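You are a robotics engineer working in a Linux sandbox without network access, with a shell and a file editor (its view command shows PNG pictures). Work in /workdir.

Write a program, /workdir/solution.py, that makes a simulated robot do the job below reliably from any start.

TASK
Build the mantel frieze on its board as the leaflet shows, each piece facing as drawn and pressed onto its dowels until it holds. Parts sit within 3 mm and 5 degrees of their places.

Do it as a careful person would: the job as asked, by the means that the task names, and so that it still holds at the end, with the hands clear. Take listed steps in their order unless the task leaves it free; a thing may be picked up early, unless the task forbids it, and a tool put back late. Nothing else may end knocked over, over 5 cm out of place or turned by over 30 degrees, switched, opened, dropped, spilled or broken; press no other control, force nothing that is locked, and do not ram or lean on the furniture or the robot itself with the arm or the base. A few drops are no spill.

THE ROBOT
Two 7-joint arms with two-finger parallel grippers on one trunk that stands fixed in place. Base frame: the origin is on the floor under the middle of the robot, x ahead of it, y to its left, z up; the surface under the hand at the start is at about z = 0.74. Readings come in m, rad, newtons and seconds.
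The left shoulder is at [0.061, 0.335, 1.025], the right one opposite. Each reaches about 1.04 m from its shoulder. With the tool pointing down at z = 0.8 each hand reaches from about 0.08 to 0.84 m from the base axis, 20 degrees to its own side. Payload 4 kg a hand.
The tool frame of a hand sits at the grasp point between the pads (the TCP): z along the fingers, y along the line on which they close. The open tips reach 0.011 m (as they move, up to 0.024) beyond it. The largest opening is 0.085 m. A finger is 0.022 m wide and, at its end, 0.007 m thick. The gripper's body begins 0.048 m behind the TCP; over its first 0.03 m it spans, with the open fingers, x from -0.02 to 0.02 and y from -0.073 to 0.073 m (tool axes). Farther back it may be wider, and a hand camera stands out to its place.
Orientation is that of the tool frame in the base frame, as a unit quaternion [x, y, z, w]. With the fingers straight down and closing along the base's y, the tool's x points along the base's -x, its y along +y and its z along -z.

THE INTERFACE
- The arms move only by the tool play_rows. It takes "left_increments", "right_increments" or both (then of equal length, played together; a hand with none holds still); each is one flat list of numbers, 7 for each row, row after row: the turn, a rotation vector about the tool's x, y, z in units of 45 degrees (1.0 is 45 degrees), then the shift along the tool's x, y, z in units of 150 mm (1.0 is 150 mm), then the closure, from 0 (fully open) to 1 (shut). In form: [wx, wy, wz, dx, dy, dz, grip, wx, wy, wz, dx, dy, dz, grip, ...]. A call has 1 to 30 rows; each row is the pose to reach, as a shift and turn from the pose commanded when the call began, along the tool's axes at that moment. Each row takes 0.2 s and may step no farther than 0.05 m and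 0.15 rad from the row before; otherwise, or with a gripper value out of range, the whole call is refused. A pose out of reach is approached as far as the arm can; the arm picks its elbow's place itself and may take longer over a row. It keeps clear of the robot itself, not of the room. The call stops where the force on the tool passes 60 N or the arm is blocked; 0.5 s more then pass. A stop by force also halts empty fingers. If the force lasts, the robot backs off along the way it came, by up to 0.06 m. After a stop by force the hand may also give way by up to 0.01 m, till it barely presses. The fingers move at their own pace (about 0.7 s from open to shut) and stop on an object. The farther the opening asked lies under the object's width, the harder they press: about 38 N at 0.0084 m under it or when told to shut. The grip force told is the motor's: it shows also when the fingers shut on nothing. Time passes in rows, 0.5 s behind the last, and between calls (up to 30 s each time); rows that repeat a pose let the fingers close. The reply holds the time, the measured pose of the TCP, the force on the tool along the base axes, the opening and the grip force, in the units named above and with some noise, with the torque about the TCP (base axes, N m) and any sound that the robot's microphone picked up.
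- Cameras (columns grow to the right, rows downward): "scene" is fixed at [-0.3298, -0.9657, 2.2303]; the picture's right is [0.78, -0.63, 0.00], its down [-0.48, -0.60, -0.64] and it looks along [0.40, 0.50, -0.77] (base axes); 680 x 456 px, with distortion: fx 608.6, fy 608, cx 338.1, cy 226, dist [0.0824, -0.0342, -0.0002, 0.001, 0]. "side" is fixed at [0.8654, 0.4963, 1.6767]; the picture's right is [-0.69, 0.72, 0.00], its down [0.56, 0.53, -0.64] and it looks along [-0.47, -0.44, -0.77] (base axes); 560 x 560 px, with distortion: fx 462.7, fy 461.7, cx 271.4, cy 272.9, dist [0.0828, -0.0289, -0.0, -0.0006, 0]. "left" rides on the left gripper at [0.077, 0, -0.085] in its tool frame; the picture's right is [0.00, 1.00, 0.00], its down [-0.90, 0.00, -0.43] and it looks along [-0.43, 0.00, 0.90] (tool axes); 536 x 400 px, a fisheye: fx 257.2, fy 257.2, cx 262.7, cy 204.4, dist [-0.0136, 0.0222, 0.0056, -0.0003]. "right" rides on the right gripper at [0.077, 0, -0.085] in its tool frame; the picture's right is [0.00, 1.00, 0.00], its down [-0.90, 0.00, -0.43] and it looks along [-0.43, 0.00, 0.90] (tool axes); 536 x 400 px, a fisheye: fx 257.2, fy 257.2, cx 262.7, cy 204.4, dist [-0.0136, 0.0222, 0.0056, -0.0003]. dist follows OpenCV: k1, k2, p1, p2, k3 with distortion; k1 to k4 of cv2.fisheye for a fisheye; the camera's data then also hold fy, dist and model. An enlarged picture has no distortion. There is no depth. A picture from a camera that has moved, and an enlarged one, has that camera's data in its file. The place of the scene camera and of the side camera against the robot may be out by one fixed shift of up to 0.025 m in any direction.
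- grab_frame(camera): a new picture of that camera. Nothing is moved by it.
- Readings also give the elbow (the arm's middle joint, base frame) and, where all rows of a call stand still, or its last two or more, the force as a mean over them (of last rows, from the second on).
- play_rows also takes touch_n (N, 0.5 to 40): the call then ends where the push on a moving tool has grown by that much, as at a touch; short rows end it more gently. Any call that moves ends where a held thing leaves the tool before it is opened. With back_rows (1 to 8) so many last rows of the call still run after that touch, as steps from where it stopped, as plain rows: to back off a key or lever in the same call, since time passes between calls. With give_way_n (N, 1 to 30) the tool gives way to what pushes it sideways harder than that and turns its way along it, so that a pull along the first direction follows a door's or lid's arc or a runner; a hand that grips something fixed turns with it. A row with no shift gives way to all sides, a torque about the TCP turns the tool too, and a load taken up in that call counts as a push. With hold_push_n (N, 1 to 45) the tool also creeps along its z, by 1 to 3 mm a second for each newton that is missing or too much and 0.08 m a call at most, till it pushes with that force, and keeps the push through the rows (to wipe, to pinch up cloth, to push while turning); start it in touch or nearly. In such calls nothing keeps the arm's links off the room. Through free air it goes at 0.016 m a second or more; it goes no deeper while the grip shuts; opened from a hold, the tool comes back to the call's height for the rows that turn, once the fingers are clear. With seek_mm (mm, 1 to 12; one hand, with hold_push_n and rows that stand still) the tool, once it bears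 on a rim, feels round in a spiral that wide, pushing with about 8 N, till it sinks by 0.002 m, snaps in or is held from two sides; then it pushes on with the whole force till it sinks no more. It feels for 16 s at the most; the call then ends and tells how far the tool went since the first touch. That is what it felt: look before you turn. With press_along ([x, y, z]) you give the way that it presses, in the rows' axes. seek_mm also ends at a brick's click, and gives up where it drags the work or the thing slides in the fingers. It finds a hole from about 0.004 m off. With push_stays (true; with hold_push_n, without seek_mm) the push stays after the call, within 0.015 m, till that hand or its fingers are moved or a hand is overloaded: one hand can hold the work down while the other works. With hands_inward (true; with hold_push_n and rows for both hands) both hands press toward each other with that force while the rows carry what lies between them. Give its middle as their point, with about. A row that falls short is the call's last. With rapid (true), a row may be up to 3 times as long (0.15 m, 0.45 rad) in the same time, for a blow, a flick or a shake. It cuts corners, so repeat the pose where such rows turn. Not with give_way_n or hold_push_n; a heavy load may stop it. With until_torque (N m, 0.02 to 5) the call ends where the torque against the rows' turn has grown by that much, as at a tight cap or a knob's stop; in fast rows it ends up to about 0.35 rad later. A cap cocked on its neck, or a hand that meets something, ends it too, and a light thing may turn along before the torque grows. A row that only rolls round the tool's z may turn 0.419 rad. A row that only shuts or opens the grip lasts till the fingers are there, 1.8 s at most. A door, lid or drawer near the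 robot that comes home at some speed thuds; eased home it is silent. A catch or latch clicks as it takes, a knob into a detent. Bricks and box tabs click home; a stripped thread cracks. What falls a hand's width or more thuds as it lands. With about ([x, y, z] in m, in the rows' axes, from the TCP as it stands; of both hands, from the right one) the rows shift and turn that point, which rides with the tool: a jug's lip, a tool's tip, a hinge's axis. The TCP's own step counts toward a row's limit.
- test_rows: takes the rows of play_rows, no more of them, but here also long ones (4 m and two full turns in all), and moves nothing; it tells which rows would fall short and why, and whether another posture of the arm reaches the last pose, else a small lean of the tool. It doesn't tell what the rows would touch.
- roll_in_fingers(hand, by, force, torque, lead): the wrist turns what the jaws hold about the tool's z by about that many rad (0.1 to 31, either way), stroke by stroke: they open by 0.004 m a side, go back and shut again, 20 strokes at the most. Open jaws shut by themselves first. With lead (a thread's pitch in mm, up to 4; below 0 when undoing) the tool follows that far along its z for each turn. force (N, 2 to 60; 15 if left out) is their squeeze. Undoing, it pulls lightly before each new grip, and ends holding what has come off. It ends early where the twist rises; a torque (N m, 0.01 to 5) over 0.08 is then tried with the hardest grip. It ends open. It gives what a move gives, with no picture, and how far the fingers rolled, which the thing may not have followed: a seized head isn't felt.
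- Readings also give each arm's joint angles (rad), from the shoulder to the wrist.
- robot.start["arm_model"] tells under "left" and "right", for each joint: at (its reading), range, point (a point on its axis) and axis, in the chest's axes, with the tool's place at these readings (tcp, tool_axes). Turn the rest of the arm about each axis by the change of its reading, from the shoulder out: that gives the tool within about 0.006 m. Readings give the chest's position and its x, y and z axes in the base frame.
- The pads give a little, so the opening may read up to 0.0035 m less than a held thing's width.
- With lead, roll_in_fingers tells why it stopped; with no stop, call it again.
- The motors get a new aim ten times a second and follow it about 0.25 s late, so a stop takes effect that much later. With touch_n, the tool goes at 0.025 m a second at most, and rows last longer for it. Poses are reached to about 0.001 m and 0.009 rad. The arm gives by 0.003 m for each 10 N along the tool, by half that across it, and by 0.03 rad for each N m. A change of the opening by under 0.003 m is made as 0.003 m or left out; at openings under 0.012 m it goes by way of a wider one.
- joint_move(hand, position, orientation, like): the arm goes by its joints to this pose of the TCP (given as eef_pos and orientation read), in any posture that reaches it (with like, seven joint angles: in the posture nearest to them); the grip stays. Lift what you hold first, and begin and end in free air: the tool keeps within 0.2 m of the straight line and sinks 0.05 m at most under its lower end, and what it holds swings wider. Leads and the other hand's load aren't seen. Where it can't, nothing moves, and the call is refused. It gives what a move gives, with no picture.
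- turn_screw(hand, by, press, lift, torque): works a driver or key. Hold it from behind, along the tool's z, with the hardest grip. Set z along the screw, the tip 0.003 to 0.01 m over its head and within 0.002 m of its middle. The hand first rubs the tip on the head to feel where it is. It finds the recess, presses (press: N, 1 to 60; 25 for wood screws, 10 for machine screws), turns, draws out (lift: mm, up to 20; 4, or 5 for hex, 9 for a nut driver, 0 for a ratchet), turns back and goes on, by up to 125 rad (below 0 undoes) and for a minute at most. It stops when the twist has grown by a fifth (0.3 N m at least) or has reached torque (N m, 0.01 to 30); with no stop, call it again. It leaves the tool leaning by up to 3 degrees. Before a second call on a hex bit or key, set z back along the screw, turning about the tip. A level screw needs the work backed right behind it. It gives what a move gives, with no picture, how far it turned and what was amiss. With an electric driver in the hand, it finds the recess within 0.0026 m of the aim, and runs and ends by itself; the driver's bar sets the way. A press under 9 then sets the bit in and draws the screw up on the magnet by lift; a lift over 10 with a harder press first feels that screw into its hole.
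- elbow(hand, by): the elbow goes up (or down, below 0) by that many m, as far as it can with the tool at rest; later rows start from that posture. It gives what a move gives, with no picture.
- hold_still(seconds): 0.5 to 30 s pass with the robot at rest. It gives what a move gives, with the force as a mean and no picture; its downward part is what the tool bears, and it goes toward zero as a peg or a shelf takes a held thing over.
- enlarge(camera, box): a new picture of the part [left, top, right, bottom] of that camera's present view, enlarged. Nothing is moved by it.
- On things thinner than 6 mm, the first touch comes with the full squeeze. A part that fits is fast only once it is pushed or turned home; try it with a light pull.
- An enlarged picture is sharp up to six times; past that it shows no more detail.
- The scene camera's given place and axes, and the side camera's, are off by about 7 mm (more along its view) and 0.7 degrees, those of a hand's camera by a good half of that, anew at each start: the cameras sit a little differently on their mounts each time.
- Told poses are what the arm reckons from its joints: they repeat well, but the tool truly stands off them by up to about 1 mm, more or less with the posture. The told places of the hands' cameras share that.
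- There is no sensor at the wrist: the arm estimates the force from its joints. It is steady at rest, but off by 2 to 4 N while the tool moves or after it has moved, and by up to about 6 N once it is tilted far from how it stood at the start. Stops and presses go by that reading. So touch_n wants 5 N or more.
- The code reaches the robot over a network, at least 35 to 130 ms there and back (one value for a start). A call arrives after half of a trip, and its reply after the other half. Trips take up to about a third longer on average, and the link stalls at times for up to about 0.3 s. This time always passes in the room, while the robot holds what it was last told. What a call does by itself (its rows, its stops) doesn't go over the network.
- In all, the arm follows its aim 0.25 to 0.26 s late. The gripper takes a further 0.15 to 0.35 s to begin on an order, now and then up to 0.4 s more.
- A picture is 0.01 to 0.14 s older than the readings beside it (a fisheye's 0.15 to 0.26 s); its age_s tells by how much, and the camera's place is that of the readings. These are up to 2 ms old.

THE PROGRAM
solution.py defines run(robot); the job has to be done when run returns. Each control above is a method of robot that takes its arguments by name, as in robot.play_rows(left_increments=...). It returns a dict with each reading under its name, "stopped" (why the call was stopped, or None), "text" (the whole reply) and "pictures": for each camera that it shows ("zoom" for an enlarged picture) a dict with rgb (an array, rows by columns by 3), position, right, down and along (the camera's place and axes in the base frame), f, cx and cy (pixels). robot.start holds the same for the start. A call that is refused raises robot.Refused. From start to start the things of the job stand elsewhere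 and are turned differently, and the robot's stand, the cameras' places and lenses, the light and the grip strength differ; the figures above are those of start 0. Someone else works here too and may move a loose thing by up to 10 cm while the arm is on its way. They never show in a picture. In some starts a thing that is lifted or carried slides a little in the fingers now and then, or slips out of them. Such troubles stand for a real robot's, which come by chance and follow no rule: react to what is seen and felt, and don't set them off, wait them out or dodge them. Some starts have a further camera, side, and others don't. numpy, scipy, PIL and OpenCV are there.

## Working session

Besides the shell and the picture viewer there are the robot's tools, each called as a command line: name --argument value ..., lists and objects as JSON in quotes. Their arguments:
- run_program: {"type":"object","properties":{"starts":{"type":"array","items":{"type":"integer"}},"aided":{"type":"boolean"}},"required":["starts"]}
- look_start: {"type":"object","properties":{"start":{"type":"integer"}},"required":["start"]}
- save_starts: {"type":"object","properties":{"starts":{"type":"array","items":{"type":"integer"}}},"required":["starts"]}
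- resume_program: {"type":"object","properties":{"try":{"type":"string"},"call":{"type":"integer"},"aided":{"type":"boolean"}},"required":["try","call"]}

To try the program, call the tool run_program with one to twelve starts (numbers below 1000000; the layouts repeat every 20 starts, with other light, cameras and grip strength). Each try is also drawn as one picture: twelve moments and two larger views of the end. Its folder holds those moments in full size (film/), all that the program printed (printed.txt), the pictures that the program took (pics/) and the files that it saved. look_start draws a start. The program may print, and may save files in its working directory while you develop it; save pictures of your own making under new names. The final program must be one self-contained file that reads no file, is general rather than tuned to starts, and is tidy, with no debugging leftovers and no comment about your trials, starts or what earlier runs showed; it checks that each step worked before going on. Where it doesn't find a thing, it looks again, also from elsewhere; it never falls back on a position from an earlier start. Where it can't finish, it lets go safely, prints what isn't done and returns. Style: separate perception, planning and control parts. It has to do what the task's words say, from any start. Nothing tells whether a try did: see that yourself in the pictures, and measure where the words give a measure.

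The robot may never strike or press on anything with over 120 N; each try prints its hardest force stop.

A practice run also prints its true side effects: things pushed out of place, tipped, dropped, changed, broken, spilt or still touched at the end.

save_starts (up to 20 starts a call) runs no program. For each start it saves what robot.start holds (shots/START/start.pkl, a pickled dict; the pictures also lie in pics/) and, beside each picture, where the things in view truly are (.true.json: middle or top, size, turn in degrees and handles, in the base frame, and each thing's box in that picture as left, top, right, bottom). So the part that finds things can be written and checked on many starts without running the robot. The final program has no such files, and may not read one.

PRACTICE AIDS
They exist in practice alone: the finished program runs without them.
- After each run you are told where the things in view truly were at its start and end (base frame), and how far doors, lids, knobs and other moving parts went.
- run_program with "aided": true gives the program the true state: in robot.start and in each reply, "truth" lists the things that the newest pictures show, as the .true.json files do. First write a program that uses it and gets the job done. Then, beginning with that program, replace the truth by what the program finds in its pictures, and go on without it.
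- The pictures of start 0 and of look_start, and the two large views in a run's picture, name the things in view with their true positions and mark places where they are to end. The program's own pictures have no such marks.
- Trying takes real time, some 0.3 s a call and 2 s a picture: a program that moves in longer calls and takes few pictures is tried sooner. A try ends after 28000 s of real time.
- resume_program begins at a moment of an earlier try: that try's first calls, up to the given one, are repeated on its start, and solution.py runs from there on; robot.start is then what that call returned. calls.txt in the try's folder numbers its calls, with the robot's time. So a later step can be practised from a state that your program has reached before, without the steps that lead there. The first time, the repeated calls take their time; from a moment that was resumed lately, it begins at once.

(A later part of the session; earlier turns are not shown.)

```bash
cd /workdir; ls; wc -l src/*; cat build.sh; cat src/00_head.py src/10_geometry.py src/20_parts.py
```

```text
__pycache__
ba.py
ba2.py
build.sh
data
dev.py
dims.py
dims2.py
e1.py
e2.py
e3.py
e4.py
e5.py
e6.py
e7.py
e8.py
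hv.py
mont.py
pics
pr.sh
runs
shots
solution.py
src
start0
sv.py
t1.py
t2.py
t3.py
t4.py
top.py
v
xl2.py
xl3.py
xlib.py
    9 src/00_head.py
  182 src/10_geometry.py
  200 src/20_parts.py
   63 src/25_scene.py
  137 src/30_fit.py
   76 src/32_board.py
   26 src/34_calibrate.py
  107 src/36_survey.py
  127 src/38_pieces.py
   97 src/40_reach.py
  270 src/45_plan.py
  108 src/60_control.py
 1402 total
#!/bin/bash
# build.sh [extra files]: concatenates the sources
cd /workdir; cat src/*.py "$@" > solution.py; python3 -m py_compile solution.py
import itertools

import cv2
import numpy as np
from scipy.optimize import least_squares
from scipy.spatial import ConvexHull
from scipy.spatial.transform import Rotation


# ======================================================================================
# Geometry: poses are 4 x 4 matrices, lengths are in metres
# ======================================================================================

MM = 0.001
DEG = np.pi / 180
EX, EY, EZ = np.eye(3)


def pose(rotation=np.eye(3), position=(0, 0, 0)):
    out = np.eye(4)
    out[:3, :3], out[:3, 3] = rotation, position
    return out


def shift(x=0.0, y=0.0, z=0.0):
    return pose(position=(x, y, z))


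def turn(axis, angle):
    return pose(cv2.Rodrigues(np.asarray(axis, float) * angle)[0])


def inverse(a):
    return pose(a[:3, :3].T, -a[:3, :3].T @ a[:3, 3])


def apply(a, points):
    return np.asarray(points) @ a[:3, :3].T + a[:3, 3]


def unit(v):
    return v / (np.linalg.norm(v, axis=-1, keepdims=True) + 1e-12)


def rotation_vector(a):
    return Rotation.from_matrix(a[:3, :3]).as_rotvec()


def from_twist(twist):
    """Pose from a shift (first three) and a rotation vector (last three)."""
    return pose(cv2.Rodrigues(np.asarray(twist[3:], float))[0], twist[:3])


def to_twist(a):
    return np.r_[a[:3, 3], rotation_vector(a)]


def heading(a):
    """Turn of a frame's x axis about the vertical."""
    return np.arctan2(a[1, 0], a[0, 0])


def wrap(angle):
    return (angle + np.pi) % (2 * np.pi) - np.pi


def lean(a):
    """Angle between a frame's z axis and the vertical, whichever way the axis points."""
    return np.arccos(min(1.0, abs(a[2, 2])))


class Convex:
    """Convex solid given by its corner points."""

    def __init__(self, corners):
        hull = ConvexHull(corners)
        self.corners, planes = hull.points[hull.vertices], hull.equations
        self.planes = planes[np.unique(planes.round(5) + 0.0, axis=0, return_index=True)[1]]

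    def distance(self, points):
        """Lower bound of the distance to the solid, negative inside."""
        return (points @ self.planes[:, :3].T + self.planes[:, 3]).max(-1)

    def hides(self, eye, points, margin=0.0):
        """Which points cannot be seen from the eye; the solid is grown by the margin."""
        at_eye = self.planes[:, :3] @ eye + self.planes[:, 3] - margin
        rate = (points - eye) @ self.planes[:, :3].T
        rate[np.abs(rate) < 1e-12] = 1e-12
        crossing = -at_eye / rate
        enter = np.where(rate < 0, crossing, 0.0).max(1)
        leave = np.where(rate > 0, crossing, 1.0).min(1)
        return enter < leave


def box_corners(low, high):
    return np.array(list(itertools.product(*zip(low, high))), float)


class Boxes:
    """Oriented boxes, each given by a frame and its (low, high) corners in that frame."""

    def __init__(self, groups):
        frames = np.array([frame for frame, bounds in groups for _ in bounds])
        bounds = np.concatenate([np.reshape(bounds, (-1, 2, 3)) for _, bounds in groups])
        self.axes, self.halves = frames[:, :3, :3], (bounds[:, 1] - bounds[:, 0]) / 2
        self.middles = frames[:, :3, 3] + np.einsum("nij,nj->ni", self.axes, bounds.mean(1))

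    def lowest(self, frames):
        """Height of the lowest corner, with the boxes carried by each of these frames."""
        up = frames[:, 2, :3]
        depths = (np.abs(np.einsum("fi,nij->fnj", up, self.axes)) * self.halves).sum(2)
        return frames[:, 2, 3] + (up @ self.middles.T - depths).min(1)

    def gaps(self, frames, others, limit):
        """Clearance (up to the limit) from the other boxes, with these carried by each frame."""
        middles = np.einsum("fij,nj->fni", frames[:, :3, :3], self.middles) + frames[:, None, :3, 3]
        radii = np.linalg.norm(self.halves, axis=1) + limit
        out = np.full(len(frames), float(limit))
        for middle, axes, half in zip(others.middles, others.axes, others.halves):
            local = (middles - middle) @ axes
            f, n = np.nonzero(np.square(np.maximum(np.abs(local) - half, 0)).sum(2) < radii ** 2)
            own = np.swapaxes(axes.T @ frames[f, :3, :3] @ self.axes[n], 1, 2)
            crossed = np.cross(own[:, :, None], np.eye(3)).reshape(-1, 9, 3)
            lines = np.concatenate([np.broadcast_to(np.eye(3), own.shape), own, unit(crossed)], 1)
            apart = (np.abs(np.einsum("pli,pi->pl", lines, local[f, n])) - np.abs(lines) @ half
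                     - (np.abs(lines @ np.swapaxes(own, 1, 2)) * self.halves[n, None]).sum(2))
            apart[np.square(lines).sum(2) < 0.5] = -1
            np.minimum.at(out, f, apart.max(1))
        return out


class Shape:
    """Rigid body made of convex solids, with points sampled along the edges a camera can see."""

    SPACING = 1.2 * MM
    CREASE = 24 * DEG

    def __init__(self):
        self.solids = []
        self.corners = np.zeros((0, 3))
        self.edges = np.zeros((0, 13))      # point, direction, two face normals, is a crease

    def add_edge(self, a, b, normal1, normal2, crease=None, spacing=SPACING):
        count = max(1, int(round(np.linalg.norm(b - a) / spacing)))
        along = (np.arange(count)[:, None] + 0.5) / count
        if crease is None:
            crease = normal1 @ normal2 < np.cos(self.CREASE)
        rest = np.tile(np.r_[unit(b - a), normal1, normal2, crease], (count, 1))
        self.edges = np.vstack([self.edges, np.c_[a + along * (b - a), rest]])

    def add_loft(self, rings, caps=(True, True), solid=True, spacing=SPACING):
        """Surface through rings of points that run anticlockwise about the first-to-last axis."""
        rings = np.asarray(rings, float)
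        following = np.roll(rings, -1, 1)
        faces = unit(np.cross(following[:-1] - rings[1:], following[1:] - rings[:-1]))
        axis = unit(np.cross(rings[0], following[0]).sum(0))
        levels, count = rings.shape[:2]
        for k, i in itertools.product(range(levels), range(count)):
            if k < levels - 1:
                self.add_edge(rings[k, i], rings[k + 1, i], faces[k, i - 1], faces[k, i], None, spacing)
            if (k > 0 or caps[0]) and (k < levels - 1 or caps[1]):
                below = faces[k - 1, i] if k > 0 else -axis
                above = faces[k, i] if k < levels - 1 else axis
                self.add_edge(rings[k, i], following[k, i], below, above, None, spacing)
        self.corners = np.vstack([self.corners, *rings])
        if solid:
            self.solids.append(Convex(np.vstack(rings)))

    def visible_edges(self, eye):
        """Edge points and directions seen from the eye (all in the shape's own frame)."""
        points = self.edges[:, :3]
        sight = eye - points
        front1 = (sight * self.edges[:, 6:9]).sum(1) > 0
        front2 = (sight * self.edges[:, 9:12]).sum(1) > 0
        edges = self.edges[(front1 != front2) | (front1 & (self.edges[:, 12] > 0))]
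        for solid in self.solids:
            edges = edges[~solid.hides(eye, edges[:, :3], -0.1 * MM)]
        return edges[:, :3], edges[:, 3:6]


def circle(radius, count=24):
    angles = np.arange(count) * 2 * np.pi / count
    return radius * np.c_[np.cos(angles), np.sin(angles)]


def ring(outline, axis, level):
    """A plane outline (mm) as points in space, at the given level (mm) along axis 0, 1 or 2."""
    points = np.c_[np.full(len(outline), level), np.asarray(outline, float)]
    return np.roll(points, axis, 1) * MM


# ======================================================================================
# The kit and the leaflet (sizes in mm).  The board's frame lies in the middle of its face,
# x toward the cornice, y along the frieze, z up.  A piece's frame lies in its underside,
# between its dowel holes, and is parallel to the board's when the piece is in its place.
# ======================================================================================

BOARD_HALF = np.array([89.0, 215.0])
BOARD_THICKNESS = 18.0
FRAME_WIDTH = 14.0
DOWEL_HEIGHT = 8.1
THICK_DOWEL, THIN_DOWEL = 3.8, 2.85
COLUMNS = (180.0, 60.0, -60.0, -180.0)


def rectangle(half_a, half_b, middle=0.0):
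    return np.array([(-1, -1), (1, -1), (1, 1), (-1, 1)]) * (half_a, half_b) + (middle, 0)


def add_bevelled_bar(shape, half_x, height, bevel, middle=0.0):
    outline = rectangle(half_x, 24, middle)
    top = rectangle(half_x - bevel, 24 - bevel, middle)
    shape.add_loft([ring(outline, 2, 0), ring(outline, 2, height - bevel), ring(top, 2, height)])


def grooved_block_shape():
    shape, outline = Shape(), [(-24, 0), (24, 0)]
    for y in (16, 0, -16):
        ridge = [(y + 8, 10.5), (y + 4, 14), (y - 4, 14)]
        outline += ridge
        section = [(y - 8, 0), (y + 8, 0), *ridge, (y - 8, 10.5)]
        shape.solids.append(Convex(np.vstack([ring(section, 0, -35), ring(section, 0, 24)])))
    outline.append((-24, 10.5))
    shape.add_loft([ring(outline, 0, -35), ring(outline, 0, 24)], caps=(True, False), solid=False)
    add_bevelled_bar(shape, 5.5, 17, 0.5, middle=29.5)
    x, y, z = shape.edges[:, :3].T / MM
    shape.edges = shape.edges[(np.abs(x - 24) > 0.01) | (z > 10.5)]     # the cap has no seam
    return shape


def rosette_shape():
    shape = Shape()
    section = [(21, 0), (21, 10.4), (19.5, 13), (17.5, 13), (15.5, 10), (12.5, 10), (10.8, 12.5),
               (9, 12.5), (7, 10.3), (5, 13.3)]
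    rings = [ring(circle(radius, 32), 2, z) for radius, z in section]
    shape.add_loft(rings, solid=False)
    shape.solids.append(Convex(np.vstack([rings[0], ring(circle(21, 32), 2, 10)])))
    shoulder = np.abs(shape.edges[:, 2] - 10.4 * MM) < 0.01 * MM
    shape.edges[shoulder, 12] = 0       # rounded: it only shows in outline
    return shape


def toothed_strip_shape():
    shape = Shape()
    add_bevelled_bar(shape, 6.5, 16, 0.7)
    for y in np.arange(-20, 21, 8):
        shape.add_loft([ring(circle(3.55, 16) + (y, 11.5), 0, -16.5),
                        ring(circle(2.2, 16) + (y, 11.5), 0, -6.5)], caps=(True, False))
    return shape


def tall_block_shape():
    shape = Shape()
    outline = [(-24, 0), (24, 0), (24, 31), (21, 34), (-21, 34), (-24, 31)]
    shape.add_loft([ring(outline, 0, -7), ring(outline, 0, 7)])
    return shape


def strip_shape(top):
    """A long strip, from the (x, z) points of its upper side in order of rising x."""
    shape, length = Shape(), BOARD_HALF[1]
    outline = [(0, top[0][0])] + [(z, x) for x, z in top] + [(0, top[-1][0])]
    shape.add_loft([ring(outline, 1, -length), ring(outline, 1, length)], solid=False)
    for (x0, z0), (x1, z1) in zip(top, top[1:]):
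        if x1 > x0:
            section = [(0, x0), (0, x1), (z0, x0), (z1, x1)]
            shape.solids.append(Convex(np.vstack([ring(section, 1, -length), ring(section, 1, length)])))
    return shape


class Kind:
    """One kind of piece: its shape, its dowel holes, and the places it takes on the board."""

    def __init__(self, name, shape, boxes, downs, pinches, crown, holes, dowel, row, columns,
                 turns=1, away=0, is_dark=False):
        self.name, self.shape, self.dowel, self.is_dark = name, shape, dowel, is_dark
        self.pinches = pinches                          # axes to close the fingers on, with costs
        self.crown = np.array(crown) * MM               # where to press it home
        self.boxes = np.array(boxes, float) * MM        # (low, high) corners; the first is gripped
        self.low, self.high = self.boxes[:, 0].min(0), self.boxes[:, 1].max(0)
        self.middle = (self.low + self.high) / 2
        self.hull = Convex(shape.corners)
        self.holes = np.array(holes, float)
        self.slots = [shift(row * MM, y * MM) for y in columns]
        self.symmetries = [turn(EZ, 2 * np.pi * k / turns) for k in range(turns)]
        self.away = away        # along x, the side that is clear of neighbours when it goes on
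        self.is_long = self.high[1] > 0.1
        self.rests = [self.resting_on(down) for down in downs]      # upright comes first
        for hole in self.holes:
            rim = ring(circle(dowel + 0.3, 16) + hole, 2, 0)
            for a, b in zip(rim, np.roll(rim, -1, 0)):
                shape.add_edge(a, b, -EZ, -EZ, True)

    def resting_on(self, down):
        """The piece's pose with this direction down and its middle over the origin of a level top."""
        down = unit(np.asarray(down, float))
        axis = np.cross(down, -EZ)
        tipped = turn(unit(axis) if axis.any() else EY, np.arccos(-down[2]))
        return shift(*-apply(tipped, self.middle)[:2], -apply(tipped, self.hull.corners)[:, 2].min()) @ tipped

    def cover(self, place):
        """About the area of table that it covers in this pose."""
        return 0.8 * ConvexHull(apply(place, self.hull.corners)[:, :2]).volume

    def nearest_rest(self, place):
        return max(self.rests, key=lambda rest: rest[2, :3] @ place[2, :3])


QUARTER_ROUND = [(4 - 12 * np.cos(a), 14 + 12 * np.sin(a)) for a in np.arange(7) * 15 * DEG]
CORNICE_TOP = [(-15, 38), (-3, 38), (-3, 40), (0, 40), (2, 43), (9, 47), (11, 52), (15, 52)]

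GROOVED = Kind("grooved block", grooved_block_shape(),
               boxes=[((-35, -24, 0), (35, 24, 11)), ((-35, -24, 0), (35, 24, 14)),
                      ((24, -24, 0), (35, 24, 17))],
               downs=[-EZ, (-0.05, 0, 1), EY, -EY], pinches={1: 0, 0: 0.3, 2: 1.5}, crown=(0, 0, 14),
               holes=[(-18, 0), (18, 0)], dowel=THICK_DOWEL, row=-7.7, columns=COLUMNS)
ROSETTE = Kind("rosette", rosette_shape(),
               boxes=[((-21, -7, 0), (21, 7, 10.5)), ((-19.5, -19.5, 0), (19.5, 19.5, 13.3))],
               downs=[-EZ, EZ], pinches={0: 0, 2: 1.5}, crown=(0, 0, 13.3),
               holes=[(0, 0)], dowel=THICK_DOWEL, row=-7.7, columns=(120, 0, -120), turns=12,
               is_dark=True)
BAND = Kind("dark band", strip_shape([(-7, 21), (-6, 22), (6, 22), (7, 21)]),
            boxes=[((-7, -215, 0), (7, 215, 22))],
            downs=[-EZ, EZ, EX], pinches={0: 0, 2: 0.5}, crown=(0, 0, 22),
            holes=[(0, -120), (0, 120)], dowel=THIN_DOWEL, row=-50.3, columns=(0,), turns=2, away=-1,
            is_dark=True)
TOOTHED = Kind("toothed strip", toothed_strip_shape(),
               boxes=[((-6.5, -24, 0), (6.5, 24, 16)), ((-16.5, -24, 8), (0, 24, 15))],
               downs=[-EZ, EZ, EX, EY, -EY], pinches={1: 0, 0: 1.5, 2: 1}, crown=(0, 0, 16),
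               holes=[(0, -14), (0, 14)], dowel=THIN_DOWEL, row=-64.4, columns=COLUMNS, away=-1)
MOULDING = Kind("rounded moulding", strip_shape(QUARTER_ROUND + [(8, 26)]),
                boxes=[((-8, -215, 0), (8, 215, 15)), ((-6, -215, 0), (8, 215, 22)),
                       ((-3, -215, 0), (8, 215, 26))],
                downs=[-EZ, EX, -EX], pinches={0: 0, 2: 1.5}, crown=(4.5, 0, 26),
                holes=[(0, -150), (0, 150)], dowel=THIN_DOWEL, row=36.0, columns=(0,), away=1)
TALL = Kind("tall block", tall_block_shape(),
            boxes=[((-7, -24, 0), (7, 24, 31)), ((-7, -22, 0), (7, 22, 34))],
            downs=[-EZ, EX, EZ, EY], pinches={1: 0, 0: 0.3, 2: 0.3}, crown=(0, 0, 34),
            holes=[(0, -14), (0, 14)], dowel=THIN_DOWEL, row=51.6, columns=COLUMNS, turns=2, away=1)
CORNICE = Kind("cornice", strip_shape(CORNICE_TOP),
               boxes=[((-15, -215, 0), (15, 215, 38)), ((-3, -215, 0), (15, 215, 46)),
                      ((8, -215, 0), (15, 215, 52))],
               downs=[-EZ, EX, -EX], pinches={0: 0, 2: 3}, crown=(13, 0, 52),
               holes=[(0, -120), (0, 120)], dowel=THICK_DOWEL, row=74.2, columns=(0,), away=1)

LEAFLET_ORDER = (GROOVED, ROSETTE, BAND, TOOTHED, MOULDING, TALL, CORNICE)
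SMALL_KINDS = tuple(kind for kind in LEAFLET_ORDER if not kind.is_long)
LONG_KINDS = tuple(kind for kind in LEAFLET_ORDER if kind.is_long)
DOWELS = np.array([(*(slot[:2, 3] / MM + hole), kind.dowel)
                   for kind in LEAFLET_ORDER for slot in kind.slots for hole in kind.holes])


def board_outline():
    shape, corners = Shape(), ring(rectangle(*BOARD_HALF), 2, 0)
    for a, b in zip(corners, np.roll(corners, -1, 0)):
        shape.add_edge(a, b, EZ, unit(np.cross(b - a, EZ)), spacing=2.5 * MM)
    return shape


LEAFLET_WIDTH = 0.40
BOARD_OUTLINE = board_outline()
BOARD_BOX = np.array([(*-BOARD_HALF, -BOARD_THICKNESS), (*BOARD_HALF, 0)]) * MM
FRAME_BOX = BOARD_BOX + np.array([(-FRAME_WIDTH, -FRAME_WIDTH, 0), (FRAME_WIDTH, FRAME_WIDTH, -4)]) * MM


# The hand, in its tool frame.

MAX_OPENING = 0.0853


def finger_reach(opening):
    """How far the fingertips stand beyond the TCP: they swing on links as they close."""
    return np.sqrt(0.0575 ** 2 - (opening / 2 - 0.0055) ** 2) - 0.033


def hand_boxes(opening, slack=0.0):
    """(low, high) corners of boxes round the hand; the slack is room for the fingers to open by."""
    inner, outer, tip = opening / 2, (opening + slack) / 2, finger_reach(opening)
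    fingers = [((-half_width, near, tip - back), (half_width, far, tip - front))
               for thickness, front, back, half_width in ((0.0072, 0, 0.007, 0.011),
                                                          (0.0145, 0.007, 0.038, 0.011),
                                                          (0.0400, 0.038, 0.073, 0.019))
               for near, far in ((inner, outer + thickness), (-outer - thickness, -inner))]
    return np.array(fingers + [((-0.020, -0.073, -0.110), (0.020, 0.073, -0.048)),      # links
                               ((-0.040, -0.042, -0.250), (0.040, 0.042, -0.105)),      # body
                               ((-0.057, -0.018, -0.130), (-0.035, 0.018, -0.087)),     # plug
                               ((0.040, -0.015, -0.130), (0.100, 0.015, -0.090)),       # camera
                               ((0.035, -0.049, -0.182), (0.088, 0.049, -0.146)),       # bracket
                               ((-0.052, -0.052, -0.360), (0.052, 0.052, -0.250))])     # wrist
```

```bash
cd /workdir; cat src/25_scene.py src/30_fit.py src/32_board.py src/34_calibrate.py
```

```text
# ======================================================================================
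# The scene: what is believed to be where
# ======================================================================================

class Piece:
    def __init__(self, kind, place, score=0.0):
        self.kind, self.pose, self.score = kind, place, score
        self.slot = None        # its place on the board, once it sits there

    @property
    def middle(self):
        return apply(self.pose, self.kind.middle)

    def blockers(self, margin=0.5 * MM):
        return [(self.pose, self.kind.hull, margin)]


class Scene:
    """The table, the board, the leaflet's stand and the pieces, in the base frame."""

    def __init__(self):
        self.table_height = 0.74
        self.table_outline = None
        self.board = None
        self.stand = []         # (frame, box) round the leaflet's stand, if it was seen
        self.pieces = []

    @property
    def loose(self):
        return [piece for piece in self.pieces if piece.slot is None]

    @property
    def placed(self):
        return [piece for piece in self.pieces if piece.slot is not None]

    def free_slots(self, kind):
        return [slot for slot in kind.slots if not any(piece.slot is slot for piece in self.pieces)]

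    def set_board(self, board):
        self.board = board
        for piece in self.placed:
            piece.pose = board @ piece.slot

    def inside_table(self, points):
        """How far these points lie inside the table's edge."""
        corners = self.table_outline
        sides = unit(np.roll(corners, -1, 0) - corners)
        inward = np.c_[-sides[:, 1], sides[:, 0]]
        return (np.asarray(points)[..., :2] @ inward.T - (corners * inward).sum(1)).min(-1)

    def obstacles(self, without=None, further=()):
        """Boxes round everything that stands on the table."""
        groups = [*self.stand, *further]
        if self.board is not None:
            dowels = [((x - r, y - r, 0), (x + r, y + r, DOWEL_HEIGHT)) for x, y, r in DOWELS]
            groups.append((self.board, [BOARD_BOX, FRAME_BOX, *np.array(dowels) * MM]))
        return Boxes(groups + [(piece.pose, piece.kind.boxes) for piece in self.pieces if piece is not without])

    def fixed_blockers(self):
        return [(frame, Convex(box_corners(*box)), 2 * MM)
                for frame, boxes in self.stand + [(self.board, [BOARD_BOX, FRAME_BOX])] for box in boxes]


# ======================================================================================
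# Perception, part 1: pictures, and fitting a shape's edges to them
# ======================================================================================

def told_camera_pose(picture):
    axes = np.column_stack([picture["right"], picture["down"], picture["along"]])
    return pose(Rotation.from_matrix(axes).as_matrix(), picture["position"])


class View:
    """An enlarged (pinhole) picture, with the camera's pose and the solids that may block it."""

    def __init__(self, picture, camera=None, blockers=()):
        self.rgb = picture["rgb"]
        self.f = float(picture["f"])
        self.centre = np.array([picture["cx"], picture["cy"]], float)
        self.size = np.array(self.rgb.shape[1::-1])
        self.camera = told_camera_pose(picture) if camera is None else camera
        self.blockers = list(blockers)      # (pose, Convex, margin)
        self.smooth = cv2.GaussianBlur(self.rgb.astype(np.float32), (0, 0), 0.8)
        self.warmth = np.log((self.smooth[..., 0] + 8) / (self.smooth[..., 2] + 8))

    @property
    def eye(self):
        return self.camera[:3, 3]

    def project(self, points):
        local = apply(inverse(self.camera), points)
        return self.f * local[..., :2] / np.maximum(local[..., 2:], 1e-4) + self.centre

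    def on_level(self, pixels, height):
        """Where the pixels' rays meet the horizontal plane at that height."""
        flat = (np.asarray(pixels, float) - self.centre) / self.f
        rays = np.concatenate([flat, np.ones_like(flat[..., :1])], -1) @ self.camera[:3, :3].T
        return self.eye + rays * (height - self.eye[2]) / np.minimum(rays[..., 2:], -1e-3)

    def shows(self, points, border=3, blockers=()):
        pixels = self.project(points)
        seen = ((pixels > border) & (pixels < self.size - 1 - border)).all(1)
        for place, solid, margin in itertools.chain(self.blockers, blockers):
            back = inverse(place)
            seen[seen] = ~solid.hides(apply(back, self.eye), apply(back, points[seen]), margin)
        return seen

    def sample(self, pixels, image=None):
        pixels = pixels.astype(np.float32)
        return cv2.remap(self.smooth if image is None else image, pixels[..., 0], pixels[..., 1],
                         cv2.INTER_LINEAR, borderMode=cv2.BORDER_REPLICATE)


class EdgeMatches:
    """For each visible edge point of a shape, the nearest clear edge in one picture."""

    def __init__(self, view, shape, place, reach, blockers=(), limit=700):
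        self.view = view
        points, directions = shape.visible_edges(apply(inverse(place), view.eye))
        seen = np.flatnonzero(view.shows(apply(place, points), reach + 3, blockers))
        self.length = len(seen) * Shape.SPACING
        if len(seen) > limit:
            seen = seen[np.linspace(0, len(seen) - 1, limit).astype(int)]
        self.points = points[seen]
        pixels = view.project(apply(place, self.points))
        along = view.project(apply(place, self.points + directions[seen] * 0.1 * MM)) - pixels
        along = unit(along)
        self.normals = np.c_[-along[:, 1], along[:, 0]]
        self.offsets, self.weights = np.zeros((2, len(seen)))
        if len(seen):
            self._search(pixels, along, reach)
        self.targets = (pixels * self.normals).sum(1) + self.offsets

    def _search(self, pixels, along, reach):
        steps = np.arange(-reach - 2, reach + 3.0)
        lines = pixels[:, None] + steps[:, None] * self.normals[:, None]
        profile = sum(self.view.sample(lines + k * along[:, None]) for k in (-2, 0, 2)) / 3
        slope = np.linalg.norm(profile[:, 2:] - profile[:, :-2], axis=2)
        contrast = slope / (np.linalg.norm(profile[:, 1:-1], axis=2) + 60)
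        before, here, after = slope[:, :-2], slope[:, 1:-1], slope[:, 2:]
        strength = np.minimum(contrast[:, 1:-1], 0.2) * ((here >= before) & (here > after))
        nearness = np.exp(-0.5 * (steps[2:-2] / (0.6 * reach)) ** 2)
        best = (np.sqrt(strength) * nearness * (strength > 0.02)).argmax(1)
        at = np.arange(len(best)), best
        bend = np.minimum(before[at] - 2 * here[at] + after[at], -1e-6)
        self.offsets = steps[2:-2][best] + np.clip(0.5 * (before[at] - after[at]) / bend, -0.5, 0.5)
        self.weights = np.clip((strength[at] - 0.02) / 0.06, 0, 1)

    def linearise(self, place):
        """Pixel errors, and their derivatives by a twist in the shape's own frame."""
        relative = inverse(self.view.camera) @ place
        local = apply(relative, self.points)
        flat = local[:, :2] / local[:, 2:]
        errors = ((self.view.f * flat + self.view.centre) * self.normals).sum(1) - self.targets
        slope = np.c_[self.normals, -(self.normals * flat).sum(1)] * self.view.f / local[:, 2:]
        slope = slope @ relative[:3, :3]
        return errors, np.c_[slope, np.cross(self.points, slope)]


class Fit:
    """Pose fitted to pictures from a first guess.

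    match(pose, reach) gives the matches for one round. The spread holds the standard
    deviations of the guess, as a twist in the frame 'about' (its own frame by default)."""

    PIXEL_NOISE = 1.5

    def __init__(self, match, guess, spread, reaches, about=None):
        self.pose = guess.copy()
        frame = np.eye(4) if about is None else inverse(about) @ guess
        lever = np.cross(frame[:3, 3], frame[:3, :3].T).T
        adjoint = np.block([[frame[:3, :3], lever], [np.zeros((3, 3)), frame[:3, :3]]])
        scaled = adjoint / np.asarray(spread, float)[:, None]
        prior = scaled.T @ scaled
        for reach in reaches:
            self.matches = match(self.pose, reach)
            weights = np.concatenate([m.weights for m in self.matches])
            for scale in (0.6 * reach, 0.35 * reach, 0.25 * reach):
                errors, slopes = map(np.concatenate,
                                     zip(*[m.linearise(self.pose) for m in self.matches]))
                trust = weights / (1 + (errors / scale) ** 2) ** 2 / self.PIXEL_NOISE ** 2
                self.information = slopes.T @ (slopes * trust[:, None])
                pull = slopes.T @ (trust * errors) + prior @ to_twist(inverse(guess) @ self.pose)
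                self.pose = self.pose @ from_twist(-np.linalg.solve(self.information + prior, pull))
        self.covariance = np.linalg.inv(self.information + prior)
        self.agreement = np.minimum(weights, 1) * np.exp(-0.5 * errors ** 2)
        self.support = self.agreement.sum() / max(len(errors), 1)

    @property
    def evidence(self):
        """Length of the edges that were found, less a share of all that should have shown."""
        return (self.support - 0.18) * np.mean([m.length for m in self.matches])


def fit_shape(views, shape, guess, spread, reaches=(14, 8, 5, 3, 3), about=None, blockers=(), limit=700):
    def match(place, reach):
        return [EdgeMatches(view, shape, place, reach, blockers, limit) for view in views]
    return Fit(match, guess, spread, reaches, about)


class DowelMatches:
    """Where the board's dowels show in one picture, found by matching a drawing of each."""

    GRID = 0.3          # mm a pixel, in a patch of the picture laid onto the board's face
    SHADES = np.array([-0.6, 0.39, 0.17, -0.27])    # side, chamfer, top, shade round the foot

    def __init__(self, view, board, reach, blockers=()):
        self.view = view
        eye = apply(inverse(board), view.eye) / MM
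        grey = view.rgb.astype(np.float32).mean(2)
        points, targets, weights = [], [], []
        self.count = 0
        for x, y, radius in DOWELS:
            outline = np.vstack([ring(circle(radius + 1.5, 6) + (x, y), 2, z) for z in (0, DOWEL_HEIGHT)])
            if not view.shows(apply(board, outline), 8, blockers).all():
                continue
            self.count += 1
            offset, score = self._locate(grey, board, np.array([x, y]), radius, eye, reach)
            if score > 0.55:
                foot = np.array([x, y, 0]) * MM
                points.append(foot)
                targets.append(view.project(apply(board, foot + np.r_[offset, 0] * MM)))
                weights.append(min(1.0, (score - 0.5) / 0.3))
        self.points = np.repeat(np.reshape(points, (-1, 3)), 2, 0)
        self.normals = np.tile(np.eye(2), (len(points), 1))
        self.targets = np.ravel(targets)
        self.weights = np.repeat(weights, 2) * 30.0     # a dowel is worth many edge points

    linearise = EdgeMatches.linearise

    @staticmethod
    def _layers(grid, eye, radius):
        """Cover of a dowel's side, chamfer and top, and its shade, as seen against the board."""
        def discs(levels, radii):
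            growth = eye[2] / (eye[2] - np.asarray(levels))
            middles = -eye[:2] * (growth[:, None] - 1)
            gaps = np.hypot(grid[..., :1] - middles[:, 0], grid[..., 1:] - middles[:, 1])
            return (gaps - radii * growth).min(-1)

        shoulder, tip = DOWEL_HEIGHT - 0.63 * radius, 0.52 * radius
        chamfer = discs(np.linspace(shoulder, DOWEL_HEIGHT, 4), np.linspace(radius, tip, 4))
        whole = np.minimum(discs(np.linspace(0, shoulder, 6), radius), chamfer)
        covers = [0.5 - 0.5 * np.tanh(gap / 0.45) for gap in (whole, chamfer, discs([DOWEL_HEIGHT], tip))]
        shade = np.exp(-np.maximum(discs([0], radius), 0) / 1.5) * (1 - covers[0])
        return np.stack(covers + [shade], -1)

    def _locate(self, grey, board, place, radius, eye, reach):
        eye = eye - np.r_[place, 0]
        tip = -eye[:2] * DOWEL_HEIGHT / (eye[2] - DOWEL_HEIGHT)
        half = np.ceil((np.abs(tip) / 2 + radius + 1.5) / self.GRID).astype(int)
        extra = int(reach / self.GRID) + 1

        def grid(border):
            axes = [np.arange(-n - border, n + border + 1) * self.GRID for n in half]
            return np.stack(np.meshgrid(*axes), -1) + tip / 2

        def patch(points):
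            flat = np.concatenate([points + place, np.zeros_like(points[..., :1])], -1) * MM
            return self.view.sample(self.view.project(apply(board, flat)), grey)

        inner = grid(0)
        layers = self._layers(inner, eye, radius)
        drawing = (layers @ self.SHADES).astype(np.float32)
        scores = cv2.matchTemplate(patch(grid(extra)), drawing, cv2.TM_CCOEFF_NORMED)
        offset = (np.array(cv2.minMaxLoc(scores)[3]) - extra) * self.GRID
        basis = np.c_[layers.reshape(-1, 4), np.ones(drawing.size), inner.reshape(-1, 2)]
        for _ in range(3):
            seen = patch(inner + offset).ravel()
            shades = np.linalg.lstsq(basis, seen, rcond=None)[0]
            slopes = np.stack(np.gradient(layers @ shades[:4], self.GRID)[::-1], -1).reshape(-1, 2)
            step = np.linalg.lstsq(np.c_[basis, slopes], seen, rcond=None)[0][-2:]
            offset = offset - np.clip(step, -0.4, 0.4)
        flat = seen - basis[:, 4:] @ shades[4:]
        return offset, np.corrcoef(flat, drawing.ravel())[0, 1]


def fit_board(view, guess, spread, reaches, blockers=()):
    def match(place, reach):
        found = [DowelMatches(view, place, 0.4 * reach, blockers)]
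        if reach < 10:
            found.append(EdgeMatches(view, BOARD_OUTLINE, place, reach, blockers))
        return found
    return Fit(match, guess, spread, reaches)


def solve_mount(views, fits, mount, board):
    """The camera's true pose on the hand, and the board's, from the board as fitted in each view."""
    arm_scatter = np.diag(np.repeat([0.25 * MM, 0.001], 3) ** 2)
    sightings = [(view.tool, inverse(view.camera) @ fit.pose,
                  np.linalg.cholesky(np.linalg.inv(fit.covariance + arm_scatter)).T)
                 for view, fit in zip(views, fits)]

    def misses(change):
        camera, place = mount @ from_twist(change[:6]), board @ from_twist(change[6:])
        return np.concatenate([weight @ to_twist(inverse(place) @ tool @ camera @ seen)
                               for tool, seen, weight in sightings]
                              + [change[:3] / (6 * MM), change[3:6] / 0.02, rotation_vector(place)[:2] / 0.002])

    change = least_squares(misses, np.zeros(12), x_scale=MM, loss="soft_l1", f_scale=2).x
    return mount @ from_twist(change[:6]), board @ from_twist(change[6:]), np.sqrt(np.mean(misses(change) ** 2))
```

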